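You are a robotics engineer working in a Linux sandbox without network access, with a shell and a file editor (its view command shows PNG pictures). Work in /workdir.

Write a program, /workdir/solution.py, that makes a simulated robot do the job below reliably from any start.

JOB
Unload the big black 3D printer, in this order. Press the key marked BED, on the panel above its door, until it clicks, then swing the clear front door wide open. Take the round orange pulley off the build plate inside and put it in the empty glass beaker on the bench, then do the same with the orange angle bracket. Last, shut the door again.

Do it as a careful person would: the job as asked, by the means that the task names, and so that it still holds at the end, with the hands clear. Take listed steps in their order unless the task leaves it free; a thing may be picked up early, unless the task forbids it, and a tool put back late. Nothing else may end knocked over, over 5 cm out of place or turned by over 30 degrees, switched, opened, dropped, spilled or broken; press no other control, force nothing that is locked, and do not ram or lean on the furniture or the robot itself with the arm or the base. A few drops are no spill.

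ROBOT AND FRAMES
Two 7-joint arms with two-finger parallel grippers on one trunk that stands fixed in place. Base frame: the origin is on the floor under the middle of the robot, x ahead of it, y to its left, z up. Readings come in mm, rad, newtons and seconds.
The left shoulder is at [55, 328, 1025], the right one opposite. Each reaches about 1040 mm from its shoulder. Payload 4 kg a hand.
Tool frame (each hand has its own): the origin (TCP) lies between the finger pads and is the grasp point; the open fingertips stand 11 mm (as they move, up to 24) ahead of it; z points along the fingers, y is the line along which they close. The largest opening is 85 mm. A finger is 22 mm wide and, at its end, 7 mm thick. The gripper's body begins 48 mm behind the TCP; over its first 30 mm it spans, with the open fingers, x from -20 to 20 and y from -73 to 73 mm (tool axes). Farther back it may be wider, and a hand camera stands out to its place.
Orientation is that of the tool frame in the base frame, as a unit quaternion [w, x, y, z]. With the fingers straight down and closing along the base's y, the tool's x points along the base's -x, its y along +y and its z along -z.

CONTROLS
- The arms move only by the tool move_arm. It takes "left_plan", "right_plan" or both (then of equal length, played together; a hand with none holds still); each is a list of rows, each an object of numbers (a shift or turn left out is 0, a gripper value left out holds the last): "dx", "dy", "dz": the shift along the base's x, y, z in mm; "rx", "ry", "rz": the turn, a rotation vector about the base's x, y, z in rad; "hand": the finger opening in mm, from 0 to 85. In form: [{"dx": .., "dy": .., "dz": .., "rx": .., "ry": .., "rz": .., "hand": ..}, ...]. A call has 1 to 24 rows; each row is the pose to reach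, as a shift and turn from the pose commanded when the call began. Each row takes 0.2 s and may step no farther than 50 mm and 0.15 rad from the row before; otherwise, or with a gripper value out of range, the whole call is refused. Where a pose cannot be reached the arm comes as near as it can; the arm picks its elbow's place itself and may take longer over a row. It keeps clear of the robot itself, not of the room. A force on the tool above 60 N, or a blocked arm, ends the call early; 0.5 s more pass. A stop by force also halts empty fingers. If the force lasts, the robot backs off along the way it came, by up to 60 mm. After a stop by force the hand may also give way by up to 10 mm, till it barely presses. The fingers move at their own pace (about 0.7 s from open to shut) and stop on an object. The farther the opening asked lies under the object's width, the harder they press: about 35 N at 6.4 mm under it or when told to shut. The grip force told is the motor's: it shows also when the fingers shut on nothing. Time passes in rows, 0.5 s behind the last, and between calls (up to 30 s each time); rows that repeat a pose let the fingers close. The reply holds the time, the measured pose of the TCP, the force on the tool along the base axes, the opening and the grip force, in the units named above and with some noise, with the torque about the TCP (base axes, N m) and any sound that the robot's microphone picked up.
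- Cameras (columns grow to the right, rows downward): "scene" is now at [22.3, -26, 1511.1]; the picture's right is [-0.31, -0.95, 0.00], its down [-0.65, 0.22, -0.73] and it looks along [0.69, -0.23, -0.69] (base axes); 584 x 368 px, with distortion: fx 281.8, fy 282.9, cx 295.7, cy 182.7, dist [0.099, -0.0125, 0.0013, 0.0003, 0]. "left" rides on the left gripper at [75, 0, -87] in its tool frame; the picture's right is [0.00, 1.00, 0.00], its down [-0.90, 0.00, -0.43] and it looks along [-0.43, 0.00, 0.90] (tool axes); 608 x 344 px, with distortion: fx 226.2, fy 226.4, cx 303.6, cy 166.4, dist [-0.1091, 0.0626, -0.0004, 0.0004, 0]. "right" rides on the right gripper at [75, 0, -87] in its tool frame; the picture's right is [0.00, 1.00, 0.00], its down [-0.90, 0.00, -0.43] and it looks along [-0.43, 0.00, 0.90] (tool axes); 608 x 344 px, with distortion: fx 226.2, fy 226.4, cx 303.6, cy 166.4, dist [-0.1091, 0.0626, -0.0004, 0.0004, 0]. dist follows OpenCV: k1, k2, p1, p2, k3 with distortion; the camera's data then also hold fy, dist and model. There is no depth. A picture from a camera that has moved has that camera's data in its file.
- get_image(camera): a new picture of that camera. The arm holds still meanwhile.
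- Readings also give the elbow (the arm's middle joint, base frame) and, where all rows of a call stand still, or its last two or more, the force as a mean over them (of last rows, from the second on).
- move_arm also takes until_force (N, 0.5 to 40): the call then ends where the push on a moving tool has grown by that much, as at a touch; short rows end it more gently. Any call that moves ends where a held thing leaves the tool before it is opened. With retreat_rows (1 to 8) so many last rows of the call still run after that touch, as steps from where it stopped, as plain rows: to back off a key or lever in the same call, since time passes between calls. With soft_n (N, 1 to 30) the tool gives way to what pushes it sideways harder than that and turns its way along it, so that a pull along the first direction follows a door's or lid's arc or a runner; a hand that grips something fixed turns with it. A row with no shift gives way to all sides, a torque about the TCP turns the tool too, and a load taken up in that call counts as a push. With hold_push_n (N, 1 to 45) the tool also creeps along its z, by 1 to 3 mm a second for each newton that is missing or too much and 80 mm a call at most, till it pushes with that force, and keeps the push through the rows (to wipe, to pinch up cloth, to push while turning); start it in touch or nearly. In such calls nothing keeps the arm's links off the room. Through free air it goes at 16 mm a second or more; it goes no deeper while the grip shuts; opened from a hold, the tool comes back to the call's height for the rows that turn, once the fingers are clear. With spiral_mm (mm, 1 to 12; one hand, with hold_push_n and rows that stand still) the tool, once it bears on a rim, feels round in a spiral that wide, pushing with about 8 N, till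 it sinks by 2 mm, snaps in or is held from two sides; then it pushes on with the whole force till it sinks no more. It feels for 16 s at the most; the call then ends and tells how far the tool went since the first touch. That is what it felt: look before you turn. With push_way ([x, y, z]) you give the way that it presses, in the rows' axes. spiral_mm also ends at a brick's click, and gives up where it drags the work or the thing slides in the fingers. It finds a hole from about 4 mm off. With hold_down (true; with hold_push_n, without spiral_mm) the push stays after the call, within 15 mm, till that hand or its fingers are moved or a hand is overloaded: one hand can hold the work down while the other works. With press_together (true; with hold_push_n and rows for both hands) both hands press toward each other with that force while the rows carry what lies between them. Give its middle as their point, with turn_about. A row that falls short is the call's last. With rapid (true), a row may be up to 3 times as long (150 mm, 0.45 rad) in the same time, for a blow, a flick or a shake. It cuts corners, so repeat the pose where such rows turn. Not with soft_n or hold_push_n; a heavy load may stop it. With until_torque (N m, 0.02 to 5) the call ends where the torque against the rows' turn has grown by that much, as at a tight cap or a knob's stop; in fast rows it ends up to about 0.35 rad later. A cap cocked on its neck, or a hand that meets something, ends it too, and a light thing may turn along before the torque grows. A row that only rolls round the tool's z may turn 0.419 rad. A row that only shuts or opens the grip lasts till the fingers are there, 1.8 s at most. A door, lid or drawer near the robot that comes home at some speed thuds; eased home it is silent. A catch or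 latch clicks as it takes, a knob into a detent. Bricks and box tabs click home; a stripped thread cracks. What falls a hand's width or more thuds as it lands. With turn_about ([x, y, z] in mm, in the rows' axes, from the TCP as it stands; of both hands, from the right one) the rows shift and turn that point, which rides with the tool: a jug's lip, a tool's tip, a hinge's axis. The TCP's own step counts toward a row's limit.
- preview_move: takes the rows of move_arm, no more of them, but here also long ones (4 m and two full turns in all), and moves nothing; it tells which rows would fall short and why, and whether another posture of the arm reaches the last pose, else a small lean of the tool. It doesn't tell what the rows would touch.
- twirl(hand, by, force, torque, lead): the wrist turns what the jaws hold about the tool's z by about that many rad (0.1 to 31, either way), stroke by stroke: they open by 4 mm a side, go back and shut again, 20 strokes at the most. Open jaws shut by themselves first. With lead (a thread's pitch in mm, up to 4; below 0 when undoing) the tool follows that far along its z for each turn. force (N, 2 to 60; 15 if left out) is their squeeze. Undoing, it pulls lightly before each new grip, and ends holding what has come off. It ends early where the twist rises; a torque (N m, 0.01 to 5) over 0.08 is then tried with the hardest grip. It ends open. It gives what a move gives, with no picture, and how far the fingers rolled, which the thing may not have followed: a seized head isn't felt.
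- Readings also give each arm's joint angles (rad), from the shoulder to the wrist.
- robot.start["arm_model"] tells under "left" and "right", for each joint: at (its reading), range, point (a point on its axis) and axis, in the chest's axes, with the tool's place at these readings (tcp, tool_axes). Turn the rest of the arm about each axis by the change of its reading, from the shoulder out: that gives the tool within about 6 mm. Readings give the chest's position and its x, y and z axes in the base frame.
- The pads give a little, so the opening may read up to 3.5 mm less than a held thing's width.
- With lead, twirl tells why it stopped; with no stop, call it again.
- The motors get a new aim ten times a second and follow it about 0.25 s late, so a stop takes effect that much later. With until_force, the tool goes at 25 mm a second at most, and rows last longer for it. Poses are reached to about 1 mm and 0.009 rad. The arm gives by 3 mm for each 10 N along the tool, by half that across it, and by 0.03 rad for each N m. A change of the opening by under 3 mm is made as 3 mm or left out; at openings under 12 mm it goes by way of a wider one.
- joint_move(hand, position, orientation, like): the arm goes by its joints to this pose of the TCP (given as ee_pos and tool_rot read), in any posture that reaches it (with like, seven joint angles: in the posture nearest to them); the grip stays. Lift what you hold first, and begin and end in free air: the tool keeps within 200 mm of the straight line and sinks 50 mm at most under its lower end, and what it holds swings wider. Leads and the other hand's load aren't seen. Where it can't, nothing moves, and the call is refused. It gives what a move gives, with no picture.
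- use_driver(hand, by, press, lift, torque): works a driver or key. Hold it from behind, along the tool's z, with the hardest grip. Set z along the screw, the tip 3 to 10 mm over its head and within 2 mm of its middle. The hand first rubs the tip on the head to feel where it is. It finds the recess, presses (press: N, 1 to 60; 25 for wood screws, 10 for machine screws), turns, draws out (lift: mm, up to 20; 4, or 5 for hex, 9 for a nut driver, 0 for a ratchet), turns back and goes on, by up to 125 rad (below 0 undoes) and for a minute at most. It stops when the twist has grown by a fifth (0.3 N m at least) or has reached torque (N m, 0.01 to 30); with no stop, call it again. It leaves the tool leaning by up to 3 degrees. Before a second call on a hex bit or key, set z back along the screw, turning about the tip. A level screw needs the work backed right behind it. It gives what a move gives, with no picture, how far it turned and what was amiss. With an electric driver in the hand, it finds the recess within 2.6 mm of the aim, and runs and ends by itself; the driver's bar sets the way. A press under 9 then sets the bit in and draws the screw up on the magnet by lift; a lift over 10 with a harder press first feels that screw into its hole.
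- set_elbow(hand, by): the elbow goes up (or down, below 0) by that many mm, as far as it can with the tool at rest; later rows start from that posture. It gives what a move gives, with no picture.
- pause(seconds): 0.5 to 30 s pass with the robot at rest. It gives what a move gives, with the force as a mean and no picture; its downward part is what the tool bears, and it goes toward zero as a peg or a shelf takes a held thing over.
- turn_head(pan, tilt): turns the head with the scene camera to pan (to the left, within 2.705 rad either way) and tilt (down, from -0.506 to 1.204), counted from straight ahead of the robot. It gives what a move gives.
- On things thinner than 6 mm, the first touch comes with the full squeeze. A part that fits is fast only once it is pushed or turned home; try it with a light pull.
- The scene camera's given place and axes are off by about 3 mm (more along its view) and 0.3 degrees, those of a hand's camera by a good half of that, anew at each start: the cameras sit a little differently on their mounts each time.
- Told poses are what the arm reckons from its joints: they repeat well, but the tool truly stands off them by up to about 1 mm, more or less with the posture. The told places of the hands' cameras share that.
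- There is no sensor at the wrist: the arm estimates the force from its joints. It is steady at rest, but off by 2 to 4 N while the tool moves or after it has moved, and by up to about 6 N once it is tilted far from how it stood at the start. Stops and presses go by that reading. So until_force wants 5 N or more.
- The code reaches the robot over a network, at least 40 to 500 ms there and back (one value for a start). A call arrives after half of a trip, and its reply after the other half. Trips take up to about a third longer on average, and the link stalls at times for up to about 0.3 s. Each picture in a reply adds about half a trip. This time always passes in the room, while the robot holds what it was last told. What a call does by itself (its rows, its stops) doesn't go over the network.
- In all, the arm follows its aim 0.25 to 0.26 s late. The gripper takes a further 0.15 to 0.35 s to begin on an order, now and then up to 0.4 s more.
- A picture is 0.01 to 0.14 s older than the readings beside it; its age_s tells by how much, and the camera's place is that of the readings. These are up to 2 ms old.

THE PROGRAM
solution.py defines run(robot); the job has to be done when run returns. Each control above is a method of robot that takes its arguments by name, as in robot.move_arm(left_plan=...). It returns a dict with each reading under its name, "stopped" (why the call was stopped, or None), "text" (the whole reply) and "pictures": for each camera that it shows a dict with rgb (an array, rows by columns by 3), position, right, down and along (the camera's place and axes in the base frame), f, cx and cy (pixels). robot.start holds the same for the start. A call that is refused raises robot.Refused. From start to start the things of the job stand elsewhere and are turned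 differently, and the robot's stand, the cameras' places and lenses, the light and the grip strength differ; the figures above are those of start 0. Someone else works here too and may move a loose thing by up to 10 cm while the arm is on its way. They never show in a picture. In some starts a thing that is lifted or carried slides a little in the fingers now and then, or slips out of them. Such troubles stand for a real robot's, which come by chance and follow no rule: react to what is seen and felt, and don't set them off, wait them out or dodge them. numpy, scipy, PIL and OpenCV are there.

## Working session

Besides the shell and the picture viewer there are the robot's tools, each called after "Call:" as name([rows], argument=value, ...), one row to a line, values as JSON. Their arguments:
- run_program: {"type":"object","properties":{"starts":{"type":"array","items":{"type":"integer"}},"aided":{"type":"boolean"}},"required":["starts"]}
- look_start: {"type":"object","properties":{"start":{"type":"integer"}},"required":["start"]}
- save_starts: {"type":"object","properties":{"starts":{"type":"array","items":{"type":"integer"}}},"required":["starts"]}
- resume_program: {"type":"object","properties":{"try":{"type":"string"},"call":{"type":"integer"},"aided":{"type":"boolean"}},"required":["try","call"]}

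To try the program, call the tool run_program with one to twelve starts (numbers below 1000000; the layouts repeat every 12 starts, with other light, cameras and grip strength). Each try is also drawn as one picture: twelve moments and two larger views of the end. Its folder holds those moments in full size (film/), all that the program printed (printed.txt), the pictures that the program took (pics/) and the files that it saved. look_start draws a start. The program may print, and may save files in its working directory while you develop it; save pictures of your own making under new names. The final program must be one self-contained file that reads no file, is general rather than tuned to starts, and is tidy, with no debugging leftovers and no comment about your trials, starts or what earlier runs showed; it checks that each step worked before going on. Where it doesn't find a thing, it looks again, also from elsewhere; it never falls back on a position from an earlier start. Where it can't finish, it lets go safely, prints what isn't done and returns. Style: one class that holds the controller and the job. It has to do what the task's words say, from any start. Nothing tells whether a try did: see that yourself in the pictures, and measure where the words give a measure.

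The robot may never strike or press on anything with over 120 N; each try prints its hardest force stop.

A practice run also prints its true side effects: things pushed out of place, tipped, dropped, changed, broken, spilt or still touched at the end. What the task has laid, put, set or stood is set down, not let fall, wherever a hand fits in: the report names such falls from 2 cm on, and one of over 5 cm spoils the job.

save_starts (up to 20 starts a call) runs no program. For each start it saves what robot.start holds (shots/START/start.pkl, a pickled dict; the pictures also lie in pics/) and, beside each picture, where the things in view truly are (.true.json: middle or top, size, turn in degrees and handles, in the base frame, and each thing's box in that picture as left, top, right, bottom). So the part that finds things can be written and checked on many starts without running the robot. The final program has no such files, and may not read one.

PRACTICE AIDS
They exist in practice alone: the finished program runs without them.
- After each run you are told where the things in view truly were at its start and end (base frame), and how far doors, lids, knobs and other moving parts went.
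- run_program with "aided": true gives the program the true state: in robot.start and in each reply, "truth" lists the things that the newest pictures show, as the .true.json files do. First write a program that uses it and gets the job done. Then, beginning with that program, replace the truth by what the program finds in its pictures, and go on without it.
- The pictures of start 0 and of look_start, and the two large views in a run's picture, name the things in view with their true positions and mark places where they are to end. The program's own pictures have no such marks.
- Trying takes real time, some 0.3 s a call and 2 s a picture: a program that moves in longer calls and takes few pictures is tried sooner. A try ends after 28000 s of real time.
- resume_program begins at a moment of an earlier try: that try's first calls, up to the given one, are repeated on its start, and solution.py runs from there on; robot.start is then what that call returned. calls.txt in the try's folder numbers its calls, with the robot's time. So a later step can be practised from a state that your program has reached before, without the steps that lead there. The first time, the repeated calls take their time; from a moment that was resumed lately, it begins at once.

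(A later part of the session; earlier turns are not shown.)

```bash
cd /workdir/dev; cat b_parts.py
```

```text
def box_corners(xs, ys, zs):
    return np.array(list(itertools.product(xs, ys, zs)), float)


# The parts as convex pieces, with the origin in the middle of the face they were printed on.
CIRCLE = np.array([(np.cos(a), np.sin(a), 0) for a in np.linspace(0, 2 * np.pi, 24, endpoint=False)])
SHAPES = {
    "pulley": [np.vstack([r * CIRCLE + (0, 0, low), r * CIRCLE + (0, 0, high)])
               for r, low, high in ((22, 0, 4), (17, 4, 16), (22, 16, 20))],
    "bracket": [box_corners((-15, 15), (20, 25), (0, 35)), box_corners((-15, 15), (-25, 25), (0, 4)),
                np.array([(x, y, z) for x in (-2, 2) for y, z in ((20, 4), (20, 28), (-15, 4))], float)],
}
# The ways in which each part can lie, as the direction that then points down.
RESTS = {"pulley": [(0, 0, -1), (1, 0, 0)], "bracket": [(0, 0, -1), (0, 1, 0), (1, 0, 0), (-1, 0, 0), (0, -31, 45)]}
# The free edges of the bracket's two legs, as frames with x along the edge and z outward, and their thickness.
BRACKET_EDGES = [(shift(0, 22.5, 35), 5), (shift(0, -25, 2) @ turn("x", 90), 4)]
# What a part can lie on: x range, y range and height of the build plate, the printer's floor and the bench.
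SUPPORTS = [((70, 318), (-308, -68), PLATE_Z), ((0, 110), (-376, 0), FLOOR_Z), ((12, 400), (42, 400), BENCH_Z)]
BEAKER_INNER, BEAKER_OUTER, BEAKER_RIM_Z = 33.0, 36.0, BENCH_Z + 95
RIM_RADIUS = (BEAKER_INNER + BEAKER_OUTER) / 2
# How far a part may shift and turn from a guess: on a level support, and between the fingers (tool axes).
ON_SUPPORT, SLIDING, IN_FINGERS = (30, 30, 0, 0, 0, 40), (30, 30, 0, 0, 0, 0), (5, 1, 5, 3, 10, 3)
# Ways in which a held part may have slipped: along the tool's x and z, and round the pads in degrees.
SLIPS = [(x, z, swing) for swing in (0, -20, 20, -45, 45) for x, z in ((0, 0), (-12, 0), (0, -12), (-12, 8), (10, 0))]
LEAST_MATCH, SURE_MATCH = 0.8, 0.92
SIDE_STIFFNESS = 6.7
DOOR_OPEN, GREATEST_DEPTH = 110.0, 46.0
LAST=[] #DBG

# Attitudes of the tool (yaw, pitch, roll) from which a hand's camera looks at things.
PANEL_SIGHTS = list(itertools.product((-25, 0, 25), (10, 25, 40), (0, 180)))
PLATE_SIGHTS = list(itertools.product((-25, 0, 25), (15, 25, 35), (0,)))
SIGHTS_FROM_ABOVE = list(itertools.product(range(-180, 180, 30), (50, 65, 80), (0,)))
# Where parts are looked for, from which attitudes and how far off: the plate, the printer's floor, the bench.
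PART_SIGHTS = [((170, -188, PLATE_Z), PLATE_SIGHTS, 330), ((190, -188, PLATE_Z), PLATE_SIGHTS, 240),
               ((40, -188, FLOOR_Z), SIGHTS_FROM_ABOVE, 300), ((130, 150, BENCH_Z), SIGHTS_FROM_ABOVE, 350),
               ((110, 260, BENCH_Z), SIGHTS_FROM_ABOVE, 300)]
# Stations of the tool as it comes to a part and leaves with it: how far back and how far up from the grasp.
ON_PLATE_STATIONS = ((70, 24), (35, 18), (0, 0), (0, 34), (35, 32), (70, 30))
OFF_PLATE_STATIONS = ((110, 20), (50, 8), (0, 0), (0, 12), (50, 22), (110, 32))
# Ever bolder grasps: degrees by which the fingers may come askew, their spare opening, least play in the beaker.
GRASP_LIMITS = [((0, -10, 10, -20, 20), 24, 2.5), ((0, -10, 10, -20, 20), 14, 0.7), ((-30, 30, -42, 42), 44, 0.7)]
# Pitch and roll of the tool with which a part may be lowered into the beaker.
LEANS = list(itertools.product((20, 30, 40, 45, 50, 55, 60, 70, 80, 90), range(-180, 180, 15)))

# The panel's looks: y range, z range and colour of its frame, band, key plate, display, lettering and logo.
PANEL_PAINT = [
    ((-418, 42), (1163, 1310), (0.20, 0.20, 0.20)), ((-372, -1), (1163, 1263), (0.24, 0.34, 0.36)),
    ((-242, -11.7), (1178, 1246), (0.55, 0.55, 0.53)), ((-92.7, -16.7), (1195.2, 1233.2), (0.15, 0.15, 0.15)),
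    ((-90.2, -19.2), (1197.7, 1230.7), (0.57, 0.62, 0.53)), ((-335, -266), (1211, 1220), (0.46, 0.5, 0.5)),
    ((-323, -266), (1195, 1202), (0.48, 0.52, 0.52)),
] + [((-362.3 + 2 * k, -341.3 - 2 * k), (1206.3 + 5.8 * k, 1210.3 + 5.8 * k), (0.65, 0.65, 0.65)) for k in range(4)]
PANEL_MIDDLE = np.array([0.0, -188.0, 1213.0])
# Patches of the panel that serve as landmarks: middle, half width, half height.
LANDMARKS = [((-2, -20, 1213), 22, 25), ((-2, -85, 1213), 16, 25), ((-2, -137, 1213), 36, 15),
             ((-2.5, -210, 1213), 26, 15), ((1, -352, 1216), 15, 15)]


def panel_pattern(points, blur):
    """What the panel shows on a grid of its points; blur is in steps of that grid."""
    y, z = points[..., 1], points[..., 2]
    pattern = np.zeros(points.shape, np.float32)
    for (y0, y1), (z0, z1), colour in PANEL_PAINT:
        pattern[(y0 < y) & (y < y1) & (z0 < z) & (z < z1)] = colour
    for key_y in KEY_Y:
        pattern[np.hypot(y - key_y, z - KEY_Z) < KEY_RADIUS] = 0.25
    return cv2.GaussianBlur(pattern, (0, 0), blur)


def upright_grid(middle, half_y, half_z, step):
    """Points of an upright plane in rows and columns, as seen from the front."""
    y, z = np.meshgrid(np.arange(-half_y, half_y + 0.01, step), np.arange(-half_z, half_z + 0.01, step))
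    return middle - np.stack([0 * y, y, z], -1)


# A view is a picture with "pose", the camera's frame (x right, y down, z along), and its lens.

def project(view, points):
    """The pixels at which a view shows these points; far outside for those that it can't show."""
    local = (np.asarray(points, float) - view["pose"][:3, 3]) @ view["pose"][:3, :3]
    x, y = (local[..., k] / np.maximum(local[..., 2], 1) for k in (0, 1))
    k1, k2, p1, p2, k3 = view["dist"]
    r2 = x * x + y * y
    radial = 1 + r2 * (k1 + r2 * (k2 + r2 * k3))
    bent = np.stack([x * radial + 2 * p1 * x * y + p2 * (r2 + 2 * x * x),
                     y * radial + 2 * p2 * x * y + p1 * (r2 + 2 * y * y)], -1)
    pixels = bent * view["lens"].diagonal()[:2] + view["lens"][:2, 2]
    return np.where(((r2 < 3.5) & (local[..., 2] > 1))[..., None], pixels, -1e3)


def sight_lines(view, pixels):
    flat = cv2.undistortPoints(np.asarray(pixels, float).reshape(-1, 1, 2), view["lens"], view["dist"])[:, 0]
    return unit(np.c_[flat, np.ones(len(flat))] @ view["pose"][:3, :3].T)


def sample(view, image, points, outside=0.0):
    """An image of a view, read at a grid of points."""
    pixels = project(view, points).astype(np.float32)
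    return cv2.remap(image.astype(np.float32, copy=False), pixels, None, cv2.INTER_LINEAR, borderValue=(outside,) * 3)


def hidden_by(view, balls):
    """Mask of the pixels that these balls cover."""
    height, width = view["rgb"].shape[:2]
    pixels = np.stack(np.meshgrid(np.arange(1.5, width, 4), np.arange(1.5, height, 4)), -1)
    centres = balls[:, :3] - view["pose"][:3, 3]
    along = sight_lines(view, pixels) @ centres.T
    covered = ((along > 0) & ((centres ** 2).sum(1) - along ** 2 < balls[:, 3] ** 2)).any(1)
    return cv2.resize(covered.reshape(pixels.shape[:2]).astype(np.float32), (width, height)) > 0.5


def search_panel(view):
    """Where the printer stands in the view's frame: its frame there and how well its panel matches."""
    height = np.array([0, 0, 1232])
    pattern = panel_pattern(upright_grid(PANEL_MIDDLE * (1, 1, 0) + height, 208, 64, 1), 4)
    image = np.minimum(view["rgb"], 0.8)
    image[view["hidden"]] = 0.3
    image = cv2.GaussianBlur(image, (0, 0), 1)
    eye = view["pose"][:3, 3] * (1, 1, 0)
    heading = np.degrees(np.arctan2(view["pose"][1, 2], view["pose"][0, 2]))
    strip, coarse, found = upright_grid(height, 904, 64, 8), pattern[::8, ::8].copy(), []
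    for yaw, distance in itertools.product(heading + np.arange(-70, 71, 7), np.arange(150, 1100, 12)):
        plane = shift(*eye) @ turn("z", yaw) @ shift(x=distance)
        match = cv2.matchTemplate(sample(view, image, apply(plane, strip), 0.3), coarse, cv2.TM_CCOEFF_NORMED)[0]
        found.append((match.max(), plane @ shift(y=696 - 8 * match.argmax())))
    points, fine = upright_grid(height, 208, 64, 4), pattern[::4, ::4]

    def moved(frame, change):
        return frame @ shift(*change[:2]) @ turn("z", change[2] / 3)

    def mismatch(change, frame):
        placed = apply(moved(frame, change), points)
        seen = sample(view, view["hidden"], placed, 1) < 0.1
        if seen.mean() < 0.35:
            return 1.0
        a, b = sample(view, image, placed)[seen], fine[seen]
        a, b = a - a.mean(0), b - b.mean(0)
        return -(a * b).sum() / np.sqrt((a * a).sum() * (b * b).sum() + 1e-9) * seen.mean() ** 0.1

    fits = [(optimize.minimize(mismatch, np.zeros(3), (frame,), "Nelder-Mead",
                               options={"initial_simplex": 6 * np.eye(4, 3), "xatol": 0.2, "fatol": 1e-3}), frame)
            for _, frame in sorted(found, key=lambda item: -item[0])[:12]]
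    fit, frame = min(fits, key=lambda item: item[0].fun)
    return moved(frame, fit.x) @ shift(y=-PANEL_MIDDLE[1]), -fit.fun


def find_landmarks(view, reach):
    """The panel's landmarks within this reach of where they are expected: their points and pixels."""
    def peak(a, b, c):
        return (a - c) / (2 * (a - 2 * b + c) - 1e-9)

    grey, found = view["rgb"].mean(2), []
    for middle, half_y, half_z in LANDMARKS:
        pattern = panel_pattern(upright_grid(middle, half_y, half_z, 0.5), 2).mean(2)
        around = sample(view, grey, upright_grid(middle, half_y + reach, half_z + reach, 0.5))
        match = cv2.matchTemplate(around, pattern, cv2.TM_CCOEFF_NORMED)
        i, j = np.add(np.unravel_index(match[1:-1, 1:-1].argmax(), np.subtract(match.shape, 2)), 1)
        seen = np.add(middle, (0, reach - (j + peak(*match[i, j - 1:j + 2])) / 2,
                               reach - (i + peak(*match[i - 1:i + 2, j])) / 2))
        if match[i, j] > 0.62 and sample(view, np.ones_like(grey), upright_grid(seen, half_y, half_z, 2)).min() > 0.99:
            found.append((*middle, *project(view, seen)))
    return np.reshape(found, (-1, 5))


def orange_masks(view):
    """The pixels that have the parts' colour, also where a lamp's glare pales it, and those that have
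    only a tinge of it, as in deep shade."""
    rgb = cv2.GaussianBlur(view["rgb"] ** 2, (0, 0), 0.6)
    greys = rgb[(rgb.min(2) > 0.65 * rgb.max(2)) & (rgb.max(2) > 0.08) & (rgb.max(2) < 0.9)]
    cast = np.median(np.vstack([greys / greys[:, :1], np.ones(3)]), 0)
    red, green, blue = np.moveaxis(rgb / cast, 2, 0)
    excess = red - green
    redness = excess / (red + 0.03)
    strong = redness[(redness > 0.35) & (excess > 0.06)]
    least = max(0.26, 0.6 * np.percentile(strong, 75)) if strong.size else 1
    warmth = rgb[..., 0] - rgb[..., 2]
    glaring = (red > 0.75) & (excess > 0.13) & (excess > 0.3 * (red - blue + 0.08)) & (warmth > 0.08)
    blur, glow = (share * cv2.dilate(excess, np.ones((size, size))) for share, size in ((0.5, 3), (0.17, 41)))
    orange = ((redness > least) | glaring) & (excess > np.maximum(0.03, np.maximum(blur, glow)))
    overexposed = (red > 0.93) & (warmth > 0.3)
    if overexposed.mean() < 0.04:
        orange = ndimage.binary_propagation(orange, mask=orange | overexposed)
    return orange, (redness > 0.11 + 0.25 * red) & ~orange


def outlines(view):
    """The outlines of a view's orange patches as pixels, without those at the picture's edge or at the robot."""
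    unsure = ndimage.binary_dilation(view["hidden"], iterations=2, border_value=1)
    contours, _ = cv2.findContours(view["orange"].astype(np.uint8), cv2.RETR_EXTERNAL, cv2.CHAIN_APPROX_NONE)
    kept = [c[~unsure[c[:, 0, 1], c[:, 0, 0]], 0].astype(float) for c in contours if cv2.contourArea(c) > 25]
    return [pixels for pixels in kept if len(pixels) > 15]


def outside_part(view, name, pose, pixels):
    """How far each pixel lies outside the silhouette of a part in this pose, below 0 inside."""
    distances = []
    for piece in SHAPES[name]:
        corners = project(view, apply(pose, piece))
        hull = corners[cv2.convexHull(corners.astype(np.float32), returnPoints=False)[:, 0]]
        edges = np.roll(hull, -1, 0) - hull
        normals = edges[:, ::-1] * (1, -1) / (np.linalg.norm(edges, axis=1, keepdims=True) + 1e-9)
        distances.append((pixels @ normals.T - (hull * normals).sum(1)).max(1))
    return np.min(distances, 0)


def part_match(view, name, pose):
    """From 0 to 1: how well the orange pixels agree with a part in this pose. None if it is hardly in sight."""
    corners = project(view, apply(pose, np.vstack(SHAPES[name])))
    low = np.maximum(corners.min(0) - 6, 0).astype(int)
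    high = np.minimum(corners.max(0) + 7, view["rgb"].shape[1::-1]).astype(int)
    u, v = (a.ravel() for a in np.meshgrid(np.arange(low[0], high[0]), np.arange(low[1], high[1])))
    distance = outside_part(view, name, pose, np.c_[u, v])
    inside, around = distance < -0.5, (distance > 1) & (distance < 6)
    orange, shown = view["orange"][v, u], ~view["hidden"][v, u]
    if corners.min() < -200 or (inside & shown).sum() < max(40, 0.04 * inside.sum()):
        return None
    found = (orange + 0.7 * view["tinged"][v, u])[inside & shown].sum()
    return found / ((inside & shown).sum() + (around & shown & orange).sum())


def fit_part(views, name, pose, frame, spreads):
    """Fits a part's pose to the views' outlines. It may shift (mm) and turn (degrees) along the axes of
    the frame by about the spreads. Gives the pose and how well it matches."""
    spreads, middle = np.array(spreads, float), apply(pose, np.vstack(SHAPES[name])).mean(0)
    free = np.flatnonzero(spreads)

    def moved(x):
        change = np.zeros(6)
        change[free] = x * spreads[free]
        T = shift(*(middle + frame[:3, :3] @ change[:3]))
        T[:3, :3] = Rotation.from_rotvec(frame[:3, :3] @ np.radians(change[3:])).as_matrix()
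        return T @ shift(*-middle) @ pose

    def misfits(x, near, scale):
        off = np.concatenate([outside_part(view, name, moved(x), pixels) + 0.5 for view, pixels in zip(views, near)])
        return np.r_[off / np.sqrt(1 + (off / scale) ** 2) * np.sqrt(40 / len(off)), x]

    x = np.zeros(len(free))
    for scale in (5, 1.5):
        near = [pixels[np.abs(outside_part(view, name, moved(x), pixels)) < 3 * scale]
                for view in views for pixels in [np.vstack([np.empty((0, 2))] + view["outlines"])]]
        if sum(map(len, near)) < 15:
            return pose, 0.0
        x = optimize.least_squares(misfits, x, args=(near, scale), method="lm", ftol=1e-3, max_nfev=120).x
    matches = [m for m in (part_match(view, name, moved(x)) for view in views) if m is not None]
    return moved(x), np.mean(matches) if matches else 0.0


def lying(name, down, yaw):
    """A part's pose when it lies with this direction down, turned by yaw, with its middle over the origin."""
    T = np.eye(4)
    T[:3, :3] = Rotation.align_vectors([(0, 0, -1)], [unit(down)])[0].as_matrix()
    points = apply(T, np.vstack(SHAPES[name]))
    return turn("z", yaw) @ shift(*-points.mean(0)[:2], -points[:, 2].min()) @ T


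def search_part(views, name):
    """How well the views show a part lying, and its pose. In doubt, it lies as it was printed."""
    fits = [(0.0, 0.0, None)]
    for down in RESTS[name]:
        guesses = []
        for view, (xs, ys, z) in itertools.product(views, SUPPORTS):
            for pixels in view["outlines"]:
                eye, ray = view["pose"][:3, 3], sight_lines(view, pixels.mean(0))[0]
                x, y, _ = eye + ray * (z + 12 - eye[2]) / min(ray[2], -0.01)
                if xs[0] < x < xs[1] and ys[0] < y < ys[1]:
                    poses = [shift(x, y, z) @ lying(name, down, yaw) for yaw in range(0, 360, 20)]
                    misfit = [np.abs(outside_part(view, name, pose, pixels)).mean() for pose in poses]
                    guesses += [(misfit[k], poses[k]) for k in np.argsort(misfit)[:3]]
        for _, guess in sorted(guesses, key=lambda item: item[0])[:12]:
            pose, match = fit_part(views, name, guess, np.eye(4), ON_SUPPORT)
            fits.append((match - 0.04 * (down != RESTS[name][0]), match, pose))
        LAST.append(round(max([f[1] for f in fits[-min(12,len(guesses)):]] if guesses else [0]),2)) #DBG
        if max(fit[0] for fit in fits) > 0.95:
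            break
    return max(fits, key=lambda fit: fit[0])[1:]


def search_parts(views):
    """The same for both parts, by name. The bracket is sought in the outlines that the pulley leaves over."""
    match, pulley = search_part(views, "pulley")
    if match > LEAST_MATCH:
        rests = [[p[outside_part(view, "pulley", pulley, p) > 3] for p in view["outlines"]] for view in views]
        views = [{**view, "outlines": [p for p in rest if len(p) > 15]} for view, rest in zip(views, rests)]
    return {"pulley": (match, pulley), "bracket": search_part(views, "bracket")}


def in_free_sight(view, points):
    """Which points of a grid are in the picture and hidden neither by the robot nor by a part."""
    return sample(view, view["hidden"] | view["orange"], points, 1) < 0.01


def search_rim(views, around, reach):
    """Looks for the beaker's rim, a thin dark ring, within this reach of a point. Gives what fit_rim gives."""
    side = np.arange(-reach - 45, reach + 46.0)
    grid = np.stack(np.meshgrid(around[0] + side, around[1] + side, [BEAKER_RIM_Z], indexing="ij"), -1)[:, :, 0]
    radius = np.hypot(*np.meshgrid(*[np.arange(-45, 46.0)] * 2))
    ring, flanks = (np.exp(-0.5 * (np.abs(radius - RIM_RADIUS) - off) ** 2).astype(np.float32) for off in (0, 4.5))
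    total = 0
    for view in views:
        grey = cv2.GaussianBlur(sample(view, view["rgb"].mean(2), grid), (0, 0), 0.7)
        closed = cv2.morphologyEx(grey, cv2.MORPH_CLOSE, cv2.getStructuringElement(cv2.MORPH_ELLIPSE, (7, 7)))
        lines = np.minimum((closed - grey) / (closed + 0.2), 0.1) * in_free_sight(view, grid)
        total = total + cv2.matchTemplate(lines, ring / ring.sum() - flanks / flanks.sum(), cv2.TM_CCORR)
    i, j = np.unravel_index(total.argmax(), total.shape)
    return fit_rim(views, grid[i + 45, j + 45, :2])


def fit_rim(views, middle):
    """Refines the rim's middle. Gives it, the share of the rim in sight, and the share of that which is found."""
    angles, offsets = np.linspace(0, 2 * np.pi, 72, endpoint=False), np.arange(-8, 8.1, 0.25)
    outward = np.c_[np.cos(angles), np.sin(angles)]
    for _ in range(2):
        flat = middle + outward[:, None] * (RIM_RADIUS + offsets)[:, None]
        points = np.dstack([flat, np.full(flat.shape[:2], BEAKER_RIM_Z)])
        grey = np.vstack([sample(view, cv2.GaussianBlur(view["rgb"].mean(2), (0, 0), 0.6), points) for view in views])
        shown = np.vstack([in_free_sight(view, points[:, 16:-16]) for view in views]).all(1)
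        grey = ndimage.uniform_filter1d(grey, 7)
        flank = np.minimum(grey[:, :-28], grey[:, 28:])
        dip = (flank - grey[:, 14:-14]) / (flank + 0.2)
        off, ways = offsets[14:-14][dip.argmax(1)], np.tile(outward, (len(views), 1))
        dark = shown & (dip.max(1) > 0.02)
        step = optimize.least_squares(lambda x: np.r_[ways[dark] @ x - off[dark], 0.2 * x], np.zeros(2),
                                      loss="cauchy", f_scale=0.7).x
        middle = middle + step
    found = dark & (np.abs(ways @ step - off) < 1.5)
    LAST.append(np.median(off[found]) if found.any() else 0) #DBG
    return middle, shown.mean(), found.sum() / max(shown.sum(), 1)


def orange_in_beaker(view, beaker):
    """Mask of the orange pixels that lie within the beaker's silhouette."""
    ends = np.vstack([BEAKER_OUTER * CIRCLE + (*beaker, z) for z in (BENCH_Z, BEAKER_RIM_Z)])
    inside = np.zeros(view["orange"].shape, np.uint8)
    cv2.fillConvexPoly(inside, cv2.convexHull(project(view, ends).astype(np.int32)), 1)
    return view["orange"] & (inside > 0)


def on_plate(part):
    return part[2, 3] > PLATE_Z - 5


def pinches(name, part):
    """Where the fingers can close across a lying part: a point, the line of closing (part's frame), the width."""
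    if name == "pulley":
        across_rim = ((0, 0, 10), CIRCLE[np.abs(CIRCLE @ part[2, :3]).argmin()], 44)
        return [across_rim] if abs(part[2, 2]) > 0.9 else [across_rim, ((0, 0, 10), (0, 0, 1), 20)]
    if abs(part[2, 0]) > 0.9:
        return [((0, 0, 2), (0, 1, 0), 50), ((0, 22.5, 17.5), (0, 0, 1), 35)]
    return [((0, 20, 4), (1, 0, 0), 30)]


def grasps(name, part, pitch, askews):
    """Ways to take a lying part with the fingers so pitched: the width, the part's pose in the tool's frame,
    and tool poses that hold it so, each with a cost. Fingers that come askew turn the part as they close."""
    def way(width, pivot, tip, turns):
        tool = tip @ shift(z=-tip_reach(width))
        return width, np.linalg.inv(pivot @ tool) @ part, [(pivot @ turn("z", a) @ tool, cost) for a, cost in turns]

    sin, cos = np.sin(np.radians(pitch)), np.cos(np.radians(pitch))
    support, turns = apply(part, np.vstack(SHAPES[name]))[:, 2].min(), [(a, abs(a) / 20) for a in askews]
    by_edge = aim((7, 0, -7), 0, pitch) @ shift(-1.5, 0, -0.7) if pitch < 45 else aim((6 - 11 * sin, 0, -20), 0, pitch)
    ways = [way(width, part @ edge @ turn("z", side) @ shift(-9), by_edge, turns) for side in (0, 180)
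            for edge, width in BRACKET_EDGES if name == "bracket" and (part @ edge)[2, 2] > 0.9]
    for point, closing, width in pinches(name, part):
        (x, y, z), across = apply(part, point), part[:3, :3] @ closing
        pivot = shift(x, y, max(z - 8, support + 3)) @ turn("z", np.degrees(np.arctan2(across[1], across[0])))
        tip = aim((2.5 + 11 * sin, 0, 11 * cos), 0, pitch)
        if name == "pulley" and abs(part[2, 2]) > 0.9:
            ways.append(way(width, pivot, tip, [(a, 0) for a in range(0, 360, 15)]))
        else:
            ways += [way(width, pivot @ turn("z", side), tip, turns) for side in (-90, 90)]
    return ways


def release_pose(points, gap, pitch, roll):
    """The tool pose, from the middle of the beaker's rim, that has the held points as deep in it as the hand
    allows. With it that depth and the part's play to the glass."""
    pads = [(x, s * (gap / 2 + 3.7), tip_reach(gap) - back, 4)
            for s in (-1, 1) for x in (-8, 0, 8) for back in range(3, 40, 7)]
    balls, T = np.array(HAND_BALLS + finger_balls(gap)[0] + pads, float), aim((0, 0, 0), 0, pitch, roll)
    held, centres = apply(T, points), apply(T, balls[:, :3])
    middle, radius = cv2.minEnclosingCircle(held[:, :2].astype(np.float32))
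    off_wall, reach = np.abs(np.linalg.norm(centres[:, :2] - middle, axis=1) - RIM_RADIUS), balls[:, 3] + 6
    over_rim = np.sqrt(np.maximum(reach ** 2 - off_wall ** 2, 0)) - centres[:, 2]
    height = over_rim[off_wall < reach].max(initial=-held[:, 2].min() - GREATEST_DEPTH)
    return shift(-middle[0], -middle[1], height) @ T, -height - held[:, 2].min(), BEAKER_INNER - radius
```

```bash
cd /workdir/dev; cat data2.py; echo ----; cat r3.py; echo ----; cat r4.py; echo ---; cat drops.sh; cat sumup.sh; ls ../runs | tail -40 | tr '\n' ' '; nproc
```

```text
import pickle,time,types,sys,glob,os
os.chdir('/workdir/dev')
exec(''.join(open(f).read() for f in('a_head.py','b_parts.py','c_plan.py','d_move.py','e_see.py','g_job.py','x_dbg.py')))
def snaps(run):
    out=[]
    with open(f'/workdir/runs/{run}/snaps.pkl','rb') as f:
        while True:
            try: d=pickle.load(f)
            except EOFError: break
            d['run']=run; d['k']=len(out); out.append(d)
    return out
def runs(pat='015_*'): return sorted(p.split('/')[-2] for p in glob.glob(f'/workdir/runs/{pat}/snaps.pkl'))
def shot(d):
    p=dict(d['p']); p['rgb']=cv2.imdecode(p['rgb'],1); return PrinterUnloader.as_shot(p,d['cam'])
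def trueframe(run):
    (x,y),yaw=LAY[int(run.split('start')[1])%12]; return shift(x,y)@turn('z',yaw)
def fresh(run):
    u=PrinterUnloader(types.SimpleNamespace(start=pickle.load(open(f"../shots/{int(run.split('start')[1])%12}/start.pkl",'rb')))); u.set_printer(trueframe(run)); u.log=print; return u
def perr(u,run):
    D=np.linalg.inv(trueframe(run))@u.to_base; return np.r_[(apply(D,PANEL_MIDDLE)-PANEL_MIDDLE)[:2],np.degrees(np.arctan2(D[1,0],D[0,0]))].round(2)
def save(f,im): cv2.imwrite('/workdir/pics/'+f,np.ascontiguousarray(im[:,:,::-1]))
def vw(u,d):
    u.state.update(d['state']); return u.mark_up(shot(d))
def truepose(u,d,name):
    t=d['known']['printed '+name]; return u.to_room@shift(*t['centre'])@turn('z',t['yaw']+90)@shift(z=-t['size'][2]/2)
def draw(v,name=None,pose=None,rim=None,sc=2):
    im=(255*v['rgb']).astype('uint8'); im[v['hidden']]//=2; im=cv2.resize(im,None,fx=sc,fy=sc)
    for o in v['outlines']:
        p=((o+.5)*sc).astype(int); im[p[:,1],p[:,0]]=(0,255,0)
    if pose is not None:
        for pc in SHAPES[name]: cv2.polylines(im,[cv2.convexHull(((project(v,apply(pose,pc))+.5)*sc).astype('int32'))],True,(0,0,255),1)
    if rim is not None:
        for p in project(v,RIM_RADIUS*CIRCLE+(*rim,BEAKER_RIM_Z)): cv2.circle(im,tuple(((p+.5)*sc).astype(int).tolist()),1,(255,0,0),-1)
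    return im
----
exec(open('data2.py').read())
def setup(u,d):
    u.set_printer(d['to_base']); u.mounts=d['mounts']; u.door=d['door']; u.beaker=d['beaker']; return vw(u,d)
for run in runs(sys.argv[1]):
    S=snaps(run); u=fresh(run); F=[d for d in S if 'find_part' in d['tag']]; out=[]
    for a,b in zip(F[::2],F[1::2]):
        V=[setup(u,a),setup(u,b)]
        for n in SHAPES:
            LAST.clear(); m,p=search_part(V,n); out.append(n[0]+'/'.join('%.0f'%(100*x) for x in LAST))
        if len(out)==2 and p is not None:
            m2,p2=search_part(V,'pulley'); LAST.clear(); search_part([without_part(v,'pulley',p2) for v in V],'pulley'); out.append('[b-as-p %s]'%max(LAST))
            LAST.clear(); search_part([without_part(v,'bracket',p) for v in V],'bracket'); out.append('[p-as-b %s]'%max(LAST))
        out.append('|')
    L=[d for d in S if 'landed' in d['tag']]
    for d in (L[1],L[-1]) if len(L)>3 else ():
        v=setup(u,d); out.append('L%d:%.2f'%(orange_in_beaker(v,u.beaker).sum(),search_part([v],'pulley')[0]))
    print(run[-3:],' '.join(out),flush=True)
----
exec(open('data2.py').read())
run='048_start167'; S=snaps(run); u=fresh(run)
def setup(d):
    u.set_printer(d['to_base']); u.mounts=d['mounts']; u.door=d['door']; u.beaker=d['beaker']; return vw(u,d)
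ims=[]
for d in (S[-3],S[-8]):
    v=setup(d); im=cv2.resize((255*v['rgb']).astype('uint8'),None,fx=5,fy=5)
    for box,c in (([(58,76),(-210,-166),(905,922)],(255,0,0)),([(78, 330), (-300, -76), (865, 914)],(0,255,0))):
        C=box_corners(*box); P=((project(v,C)+.5)*5).astype(int)
        for i in range(8):
            for j in range(i):
                if (C[i]!=C[j]).sum()==1: cv2.line(im,tuple(P[i].tolist()),tuple(P[j].tolist()),c,1)
    x,y=(project(v,(65,-188,910))*5).astype(int); ims.append(im[max(y-150,0):max(y-150,0)+300,x-500:x+500])
save('a.png',np.vstack(ims))
---
#!/bin/bash
for d in /workdir/runs/$1_*; do echo "== $(basename $d)"; sed -n '/DROPPED/,$p' $d/log.txt | grep -E 'DROPPED|parts|closer|STOP|NOT HELD|SET BACK|approach . 0\.[0-7]|approach.*stopped|gripped|truth|in beaker|in hand 0\.[0-7]' | sed -E 's/np\.float64//g; s/array//g; s/ +/ /g; s/\.([0-9])[0-9]+e/e/g; s/ F\[[^]]*\]//; s/ gf.*//; s/parts (\w+) (\([^)]*\)) \[[^]]*\]/parts \1 \2/; s/closer (.) \[[^]]*\]/closer \1/' | cut -c1-150 | head -${2:-9}; done
#!/bin/bash
for d in /workdir/runs/$1_*; do echo "== $(basename $d) $(cat $d/printed.txt | head -3 | cut -c1-150)"; grep -E 'STOP|STRAY|LOST|NOT HELD|SET BACK|GONE|NO STROKE|BEGIN|REFUSED|no route|TOUCHED|MISSED|HOP|ease|approach . 0\.[0-7]|in hand 0\.[0-7]|rim .* 0\.[0-4][0-9]? (err|$)|thud' $d/log.txt | sed 's/  */ /g' | cut -c1-170 | head -${2:-12}; grep gained $d/log.txt | awk '{printf "%s ",$3}'; grep truth $d/log.txt | tail -1 | cut -d'{' -f2 | sed 's/\.0//g'; echo; done | grep -v '^$'
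046_start148 046_start149 046_start150 046_start151 046_start152 046_start153 046_start154 046_start155 047_start156 047_start157 047_start158 047_start159 047_start160 047_start161 047_start162 047_start163 047_start164 047_start165 047_start166 047_start167 048_start167 049_start144 049_start145 049_start146 049_start147 049_start150 049_start151 049_start153 049_start154 049_start155 050_start132 050_start133 050_start134 050_start135 050_start138 050_start139 050_start141 050_start142 050_start143 050_start145 2
```

```bash
cd /workdir/dev; cat c_plan.py; cat d_move.py
```

```text
class PrinterUnloader:
    def __init__(self, robot):
        self.robot = robot
        self.state = dict(robot.start)
        self.rng = np.random.default_rng(0)
        self.models = {hand: self.read_arm_model(hand) for hand in HANDS}
        self.to_base = np.eye(4)
        self.to_room = np.eye(4)
        self.door = 0.0
        self.beaker = None
        self.load = {hand: None for hand in HANDS}
        self.parked = {hand: False for hand in HANDS}
        self.parking = {hand: self.joints(hand) for hand in HANDS}
        self.heard = ""
        self.mounts = {camera: np.zeros(6) for camera in HANDS + ("scene",)}
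        self.sightings = []
        self.way_back = None
        self.snagged = []
        self.set_back = set()
        self.aimed = {hand: self.tool(hand) for hand in HANDS}

    # ---------------------------------------------------------------- kinematics

    def read_arm_model(self, hand):
        model = self.state["arm_model"][hand]
        chest = shift(*self.state["chest position"])
        chest[:3, :3] = np.array(self.state["chest axes"]).T
        tool = shift(*model["tcp"])
        tool[:3, :3] = Rotation.from_matrix(np.array(model["tool_axes"]).T).as_matrix()
        axes = unit(np.array(model["axis"]) @ chest[:3, :3].T)
        low, high = np.array(model["range"]).T
        return {"at": np.array(model["at"]), "low": low, "high": high, "tool": chest @ tool, "axes": axes,
                "points": apply(chest, model["point"]), "cross": [np.cross(np.eye(3), a) for a in axes]}

    def set_printer(self, to_base):
        self.to_base, self.to_room = to_base, np.linalg.inv(to_base)

    def joints(self, hand):
        return np.array(self.state[hand + "_joint angles"], float)

    def gap(self, hand):
        return float(self.state[hand + "_finger_gap"])

    def tool(self, hand):
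        w, x, y, z = self.state[hand + "_tool_rot"]
        T = shift(*self.state[hand + "_ee_pos"])
        T[:3, :3] = Rotation.from_quat([x, y, z, w]).as_matrix()
        return self.to_room @ T

    def chain(self, hand, Q):
        """Joint points, joint axes and tool pose for each posture."""
        model, Q = self.models[hand], np.atleast_2d(Q)
        R = np.tile(self.to_room[:3, :3], (len(Q), 1, 1))
        t = np.tile(self.to_room[:3, 3], (len(Q), 1))
        points, axes = np.empty((2, len(Q), 7, 3))
        for j, K in enumerate(model["cross"]):
            points[:, j], axes[:, j] = R @ model["points"][j] + t, R @ model["axes"][j]
            angle = (Q[:, j] - model["at"][j])[:, None, None]
            R = R @ (np.eye(3) + np.sin(angle) * K + (1 - np.cos(angle)) * (K @ K))
            t = points[:, j] - R @ model["points"][j]
        T = np.tile(np.eye(4), (len(Q), 1, 1))
        T[:, :3, :3], T[:, :3, 3] = R, t
        return points, axes, T @ model["tool"]

    @staticmethod
    def joint_effects(points, axes, T):
        """The tool's shift (in units of 300 mm) and turn for a turn of each joint."""
        return np.concatenate([np.cross(axes, T[:, None, :3, 3] - points) / 300, axes], 2)

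    def agility(self, hand, Q):
        """How far each posture is from a singular one, in which the arm can't hold the tool steady."""
        Jt = self.joint_effects(*self.chain(hand, Q))
        return np.sqrt(np.abs(np.linalg.eigvalsh(np.swapaxes(Jt, 1, 2) @ Jt)[:, 0]))

    def swivel(self, hand, Q):
        """By how many degrees the elbow is swung aside from straight up; the arm shuns postures with much."""
        shoulder, elbow, wrist = np.moveaxis(self.chain(hand, Q)[0][:, 1::2], 1, 0)
        normal, level = (unit(np.cross(wrist - shoulder, way)) for way in (elbow - shoulder, (0, 0, 1)))
        return np.degrees(np.arccos(np.clip((normal * level).sum(1), -1, 1)))

    def solve(self, hand, goals, Q, rounds):
        """Postures that reach the goals by the least joint motion from Q, and which of them got there."""
        model, Q = self.models[hand], np.array(np.atleast_2d(Q), float)
        goals = np.broadcast_to(goals, (len(Q), 4, 4))
        size, active = np.ones(len(Q)), np.arange(len(Q))
        for _ in range(rounds):
            if not len(active):
                break
            points, axes, T = self.chain(hand, Q[active])
            error = np.hstack([(goals[active, :3, 3] - T[:, :3, 3]) / 300, rotation_between(T, goals[active])])
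            size[active] = np.linalg.norm(error, axis=1)
            Jt = self.joint_effects(points, axes, T)
            damping = (1e-5 + 0.05 * size[active] ** 2)[:, None, None] * np.eye(6)
            step = Jt @ np.linalg.solve(np.swapaxes(Jt, 1, 2) @ Jt + damping, error[..., None])
            Q[active] = np.clip(Q[active] + step[..., 0], model["low"], model["high"])
            active = active[size[active] > 1e-3]
        return Q, size < 3e-3

    def joint_room(self, hand, Q):
        model = self.models[hand]
        return np.minimum(Q - model["low"], model["high"] - Q).min(-1)

    # ---------------------------------------------------------------- clearance

    def hand_balls(self, hand, T, gap, touching=False):
        """Centres (per tool pose), radii and wanted margins of the balls round a hand and its load."""
        fine, pads = finger_balls(gap)
        if not touching:
            fine = fine + pads + ([] if self.load[hand] is None else [self.load[hand]])
        balls = np.array(HAND_BALLS + fine, float)
        centres = balls[:, :3] @ np.swapaxes(T[:, :3, :3], 1, 2) + T[:, None, :3, 3]
        return centres, balls[:, 3], np.repeat([HAND_MARGIN, FINGER_MARGIN], [len(HAND_BALLS), len(fine)])

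    def arm_balls(self, hand, Q, gap, touching=False):
        """The same for the whole arm, per posture."""
        points, _, T = self.chain(hand, Q)
        centres, radii, margins = self.hand_balls(hand, T, gap, touching)
        on_arm = np.stack([points[:, a] * (1 - share) + points[:, b] * share for a, b, share, _ in ARM_BALLS], 1)
        return (np.concatenate([on_arm, centres], 1), np.r_[[ball[3] for ball in ARM_BALLS], radii],
                np.r_[[ARM_MARGIN] * len(ARM_BALLS), margins])

    def room_clearance(self, centres, radii, margins, door, touching):
        distance = np.minimum(box_distance(centres, ROOM_BOXES + ([] if touching else BESIDE_PRINTER_BOX)),
                              box_distance(apply(door_frame(-door), centres), DOOR_BOXES))
        return distance - radii - margins

    def clearances(self, hand, Q, gap=None, door=None, touching=False, partner_parked=False):
        """Per posture, the room in mm that each ball has beyond its margin, to the room and to the robot.
        The pads may touch if so told."""
        centres, radii, margins = self.arm_balls(hand, Q, self.gap(hand) if gap is None else gap, touching)
        room = self.room_clearance(centres, radii, margins, self.door if door is None else door, touching)
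        other = OTHER[hand]
        other_centres, other_radii, _ = self.arm_balls(
            other, self.parking[other] if partner_parked else self.joints(other), self.gap(other))
        body = np.vstack([np.c_[apply(self.to_room, TRUNK_BALLS[:, :3]), TRUNK_BALLS[:, 3]],
                          np.c_[other_centres[0], other_radii]])
        free = np.minimum(ball_distance(centres[:, 3:], body),
                          box_distance(apply(self.to_base, centres[:, 3:]), CROSSBAR_BOX)) - radii[3:]
        wrist = len(ARM_BALLS) - 1
        own = np.linalg.norm(centres[:, wrist:, None] - centres[:, None, :5], axis=-1) - radii[wrist:, None] - radii[:5]
        return np.hstack([room, free - SELF_MARGIN, own.min(2) - SELF_MARGIN])

    # ---------------------------------------------------------------- planning

    def rate_postures(self, hand, Q, **situation):
        """1 where a posture has ample room to the world and to the joints' ends, below 0 where it has too little."""
        return np.minimum.reduce([np.ones(len(Q)), self.clearances(hand, Q, **situation).min(1) / 20,
                                  (self.joint_room(hand, Q) - JOINT_MARGIN) / 0.25,
                                  (self.agility(hand, Q) - LEAST_AGILITY) / 0.1,
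                                  (GREATEST_SWIVEL - self.swivel(hand, Q)) / 18])

    def follow(self, hand, paths, Q, doors=None, **situation):
        """Plays tool paths from the postures Q as the arm would: worst rating on the way and last posture."""
        Q, rating = np.array(np.atleast_2d(Q), float), np.ones(len(paths))
        for k in range(paths.shape[1]):
            alive = np.flatnonzero(rating > -1)
            if not len(alive):
                break
            if doors is not None:
                situation["door"] = doors[k]
            reached, ok = self.solve(hand, paths[alive, k], Q[alive], 5)
            ok &= np.abs(reached - Q[alive]).max(1) < 0.5
            Q[alive] = reached
            rating[alive] = np.where(ok, np.minimum(rating[alive], self.rate_postures(hand, reached, **situation)), -9)
        return rating, Q

    def rank_strokes(self, hand, paths, costs=None, seeds=2000, **situation):
        """For alternative tool paths: (cost, index, first posture, last posture) of those that work, best first."""
        paths, model = np.array(paths), self.models[hand]
        fitting, touching = np.arange(len(paths)), situation.get("touching", False)
        for k in (-1, 0):
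            if len(fitting):
                balls = self.hand_balls(hand, paths[fitting, k], situation.get("gap", self.gap(hand)), touching)
                room = self.room_clearance(*balls, situation.get("doors", [self.door])[k], touching)
                fitting = fitting[room.min(1) >= 0]
        if not len(fitting):
            return []
        index = np.repeat(fitting, max(12, seeds // len(fitting)))
        Q = self.rng.uniform(model["low"], model["high"], (len(index), 7))
        Q[:, 1] *= 0.6
        Q, ok = self.solve(hand, paths[index, 0], Q, 25)
        ok &= self.joint_room(hand, Q) > JOINT_MARGIN
        index, Q = index[ok], Q[ok]
        rating, last = self.follow(hand, paths[index], Q, **situation)
        travel = np.abs(Q - self.joints(hand))
        cost = 1 - rating + (0.08 if self.load[hand] is None else 0.5) * travel.max(1) + 0.03 * travel.sum(1)
        if costs is not None:
            cost += np.asarray(costs)[index]
        return [(cost[k], index[k], Q[k], last[k]) for k in np.argsort(cost) if rating[k] >= 0]

    def works(self, hand, path, **situation):
        """Whether the arm can follow this tool path from the posture that it is in."""
        return self.follow(hand, np.array([path]), self.joints(hand), **situation)[0][0] > -0.25

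    def hands_for(self, paths, costs=None, **situation):
        """The hands that can follow one of these tool paths, the better one first."""
        best = {hand: self.rank_strokes(hand, paths, costs, partner_parked=True, **situation) for hand in HANDS}
        return sorted((hand for hand in HANDS if best[hand]), key=lambda h: best[h][0][0] + 0.3 * self.parked[h])

    def parking_paths(self, hand):
        side = 1 if hand == "left" else -1
        spots = [(60 + 330 * np.cos(a), side * 330 * (1 + np.sin(a)), z) for a in (1.5, 1.9, 2.3) for z in (1150, 1280)]
        return [[self.to_room @ aim(spot, yaw, 75)] for spot in spots for yaw in (-90, 0, 90, 180)]

    def choose_parking(self):
        for hand in HANDS:
            for _, _, posture, _ in self.rank_strokes(hand, self.parking_paths(hand))[:1]:
                self.parking[hand] = posture

    def plan_transit(self, hand, goal):
        """Postures from here to the goal with free straight legs between them, or None."""
        ends = np.array([self.joints(hand), goal])
        end_room = np.minimum(self.clearances(hand, ends), 15) - 2
        agility = min(LEAST_AGILITY, 0.8 * self.agility(hand, ends).min())
        end_swivel = self.swivel(hand, ends).max() + 4
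        for extra, swivel in ((20, 55), (6, 55), (6, GREATEST_SWIVEL + 10)):
            def allowed(Q):
                away = np.abs(Q[:, None] - ends).max(2, keepdims=True)
                need = np.minimum((end_room + 60 * np.maximum(away - 0.08, 0)).min(1), extra)
                return ((self.clearances(hand, Q) >= need).all(1) & (self.agility(hand, Q) >= agility)
                        & (self.swivel(hand, Q) <= max(swivel, end_swivel)))

            def free(a, b):
                Q = np.linspace(a, b, int(np.linalg.norm(b - a) / 0.03) + 5)
                return allowed(Q[2::5]).all() and allowed(Q).all()

            if free(*ends):
                return list(ends)
            route = self.grow_trees(self.models[hand], ends, allowed, free)
            if route is not None:
                return self.shorten(route, free)
        return None

    def grow_trees(self, model, ends, allowed, free):
        """Grows a tree of postures from each end till they meet; gives the way through them, or None."""
        nodes, parents = [ends[:1], ends[1:]], [[None], [None]]

        def branch(side, node):
            return [] if node is None else branch(side, parents[side][node]) + [nodes[side][node]]

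        for n in range(120):
            side = n % 2
            mine, theirs = nodes[side], nodes[1 - side]
            centres = np.vstack([self.rng.choice(mine, 10), self.rng.choice(theirs, 6)])
            targets = np.clip(centres + self.rng.normal(0, 0.3 + n / 150, centres.shape),
                              model["low"] + 0.15, model["high"] - 0.15)
            near = cdist(targets, mine).argmin(1)
            way = targets - mine[near]
            step = unit(way) * np.minimum(np.linalg.norm(way, axis=1), 0.5)[:, None] / 16
            Q = mine[near, None] + step[:, None] * np.arange(1, 17)[:, None]
            steps = np.cumprod(allowed(Q.reshape(-1, 7)).reshape(-1, 16), 1).sum(1)
            grown = np.flatnonzero(steps > 2)
            if not len(grown):
                continue
            new = Q[grown, steps[grown] - 2]
            nodes[side] = np.vstack([mine, new])
            parents[side] += near[grown].tolist()
            apart = cdist(new, theirs)
            for k in np.argsort(apart.min(1))[:4]:
                if free(new[k], theirs[apart[k].argmin()]):
                    route = branch(side, len(mine) + k) + branch(1 - side, apart[k].argmin())[::-1]
                    return route[::-1] if side else route
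        return None

    def shorten(self, route, free):
        for _ in range(80):
            a, b = np.sort(self.rng.uniform(0, len(route) - 1, 2))
            i, j = int(a), int(b)
            p, q = route[i] + (a - i) * (route[i + 1] - route[i]), route[j] + (b - j) * (route[j + 1] - route[j])
            if j > i and free(p, q):
                route = route[:i + 1] + [p, q] + route[j + 1:]
        kept = [0]
        while kept[-1] < len(route) - 1:
            kept.append(next(j for j in range(len(route) - 1, kept[-1], -1)
                             if j == kept[-1] + 1 or free(route[kept[-1]], route[j])))
        return [route[k] for k in kept]

    # ---------------------------------------------------------------- motion

    def call(self, control, **arguments):
        reply = getattr(self.robot, control)(**arguments)
        self.state.update(reply)
        self.heard = str(reply.get("heard", ""))
        return reply

    def force(self, hand):
        return self.to_room[:3, :3] @ self.state[hand + "_force"]

    def move(self, hand, poses, gap=None, speed=30.0, turn_speed=0.1, rest=0, **options):
        """Goes through the poses on straight lines, speed in mm a row. Returns why it stopped, or None."""
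        way, last = [], self.aimed[hand]
        for goal in poses:
            goal = self.to_base @ goal
            steps = max(np.linalg.norm(goal[:3, 3] - last[:3, 3]) / speed,
                        np.linalg.norm(rotation_between(last, goal)) / turn_speed, 1)
            way += line(last, goal, int(np.ceil(steps - 1e-6)))
            last = goal
        way += [last] * rest
        for k in range(0, len(way), 24):
            origin, rows = self.aimed[hand], []
            for T in way[k:k + 24]:
                values = np.r_[T[:3, 3] - origin[:3, 3], rotation_between(origin, T)]
                rows.append(dict(zip(("dx", "dy", "dz", "rx", "ry", "rz"), values.tolist())))
                if gap is not None:
                    rows[-1]["hand"] = float(gap)
            reply = self.call("move_arm", **{hand + "_plan": rows}, **options)
            short = next((str(v) for key, v in reply.items() if "out of reach" in key), None)
            if reply["stopped"] or short:
                if not options: self.show(hand,'   MOVE STOPPED %s %s'%(short,self.heard)) #DBG
                self.aimed[hand] = self.to_base @ self.tool(hand)
                return reply["stopped"] or short
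            self.aimed[hand] = T
        return None

    def grip(self, hand, gap):
        self.move(hand, [], gap=gap, rest=4)
        return self.gap(hand)

    def hop(self, hand, q):
        T = self.to_base @ self.chain(hand, q)[2][0]
        x, y, z, w = Rotation.from_matrix(T[:3, :3]).as_quat().tolist()
        reply = self.call("joint_move", hand=hand, position=T[:3, 3].tolist(), orientation=[w, x, y, z],
                          like=q.tolist())
        self.aimed[hand] = self.to_base @ self.tool(hand) if reply["stopped"] else T
        print(hand,*q.round(3),*self.joints(hand),file=open('hops.txt','a')) #DBG
        return reply["stopped"]

    def split_leg(self, hand, a, b):
        """Postures from a to b, so close together that the tool goes nearly straight from each to the next."""
        T = self.chain(hand, [a, (a + b) / 2, b])[2]
        straight = blend(T[0], T[2], 0.5)
        swerve = np.linalg.norm(rotation_between(T[1], straight))
        if (np.abs(b - a).max() < 1.0 and np.linalg.norm(T[1, :3, 3] - straight[:3, 3]) < 30
                and (self.load[hand] is None or swerve < 0.035)):
            return [b]
        return self.split_leg(hand, a, (a + b) / 2) + self.split_leg(hand, (a + b) / 2, b)

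    def plan_steps(self, hand, goal):
        """The postures to go through on the way to a goal, or None. With a load, the shortest of several ways."""
        ways = []
        for _ in range(1 if self.load[hand] is None else 4):
            route = self.plan_transit(hand, goal)
            if route is None:
                break
            ways.append(route[:1] + [q for a, b in zip(route, route[1:]) for q in self.split_leg(hand, a, b)])
        return min(ways, key=lambda way: len(way) + 4 * np.abs(np.diff(way, axis=0)).max(1).sum(), default=None)

    def transit(self, hand, goal):
        """Goes by the joints to a posture, and plans anew where the arm strays. Tells whether it got there."""
        for _ in range(4):
            steps = self.plan_steps(hand, goal)
            if steps is None:
                self.log('   no route') #DBG
                return False
            for planned, q in zip(steps, steps[1:]):
                room, planned_room = (self.clearances(hand, np.linspace(start, q, 12)).min(0)
                                      for start in (self.joints(hand), planned))
                if (room < np.minimum(planned_room - 3, 5)).any():
                    self.log('   STRAYED',hand,room.min(),planned_room.min()) #DBG
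                    break
                try:
                    if self.hop(hand, q):
                        self.show(hand,'   HOP STOPPED '+self.heard) #DBG
                        return False
                    if self.heard or np.abs(self.joints(hand)-q).max()>0.3: self.log('   HOP',hand,q,self.joints(hand)-q,self.heard) #DBG
                except self.robot.Refused:
                    self.log('   REFUSED',hand,self.joints(hand),q) #DBG
                    break
            else:
                return True
        return False

    def begin(self, hand, paths, costs=None, seeds=2500, **situation):
        """Goes to the beginning of the best of these tool paths that works. Gives its index, or None."""
        tried = []
        for _, index, first, _ in self.rank_strokes(hand, paths, costs, seeds, **situation):
            if any(np.abs(first - other).max() < 0.35 for other in tried):
                continue
            if self.transit(hand, first) and self.works(hand, paths[index], **situation):
                return index
            self.log('   BEGIN failed',hand,index,np.abs(self.joints(hand)-first).max()) #DBG
            tried.append(first)
            if len(tried) == 6 or self.lost_load(hand):
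                break
        self.log('   NO STROKE',hand,len(tried)) #DBG
        return None

    def lost_load(self, hand):
        """Whether the part that this hand carried has just left it."""
        lost = self.load[hand] is not None and self.grip(hand, 0) < 2
        if lost:
            self.load[hand] = None
            self.log('   LOST LOAD',hand,self.tool(hand)[:3,3]) #DBG
        return lost

    def park(self, hand):
        """Takes an arm out of the way, to its own side of the robot."""
        if not self.parked[hand] and self.begin(hand, self.parking_paths(hand)) is None:
            raise RuntimeError(f"the {hand} arm finds no way back")
        self.parked[hand], self.parking[hand] = True, self.joints(hand)

    def take_turn(self, hand):
        self.park(OTHER[hand])
        self.parked[hand] = False
```

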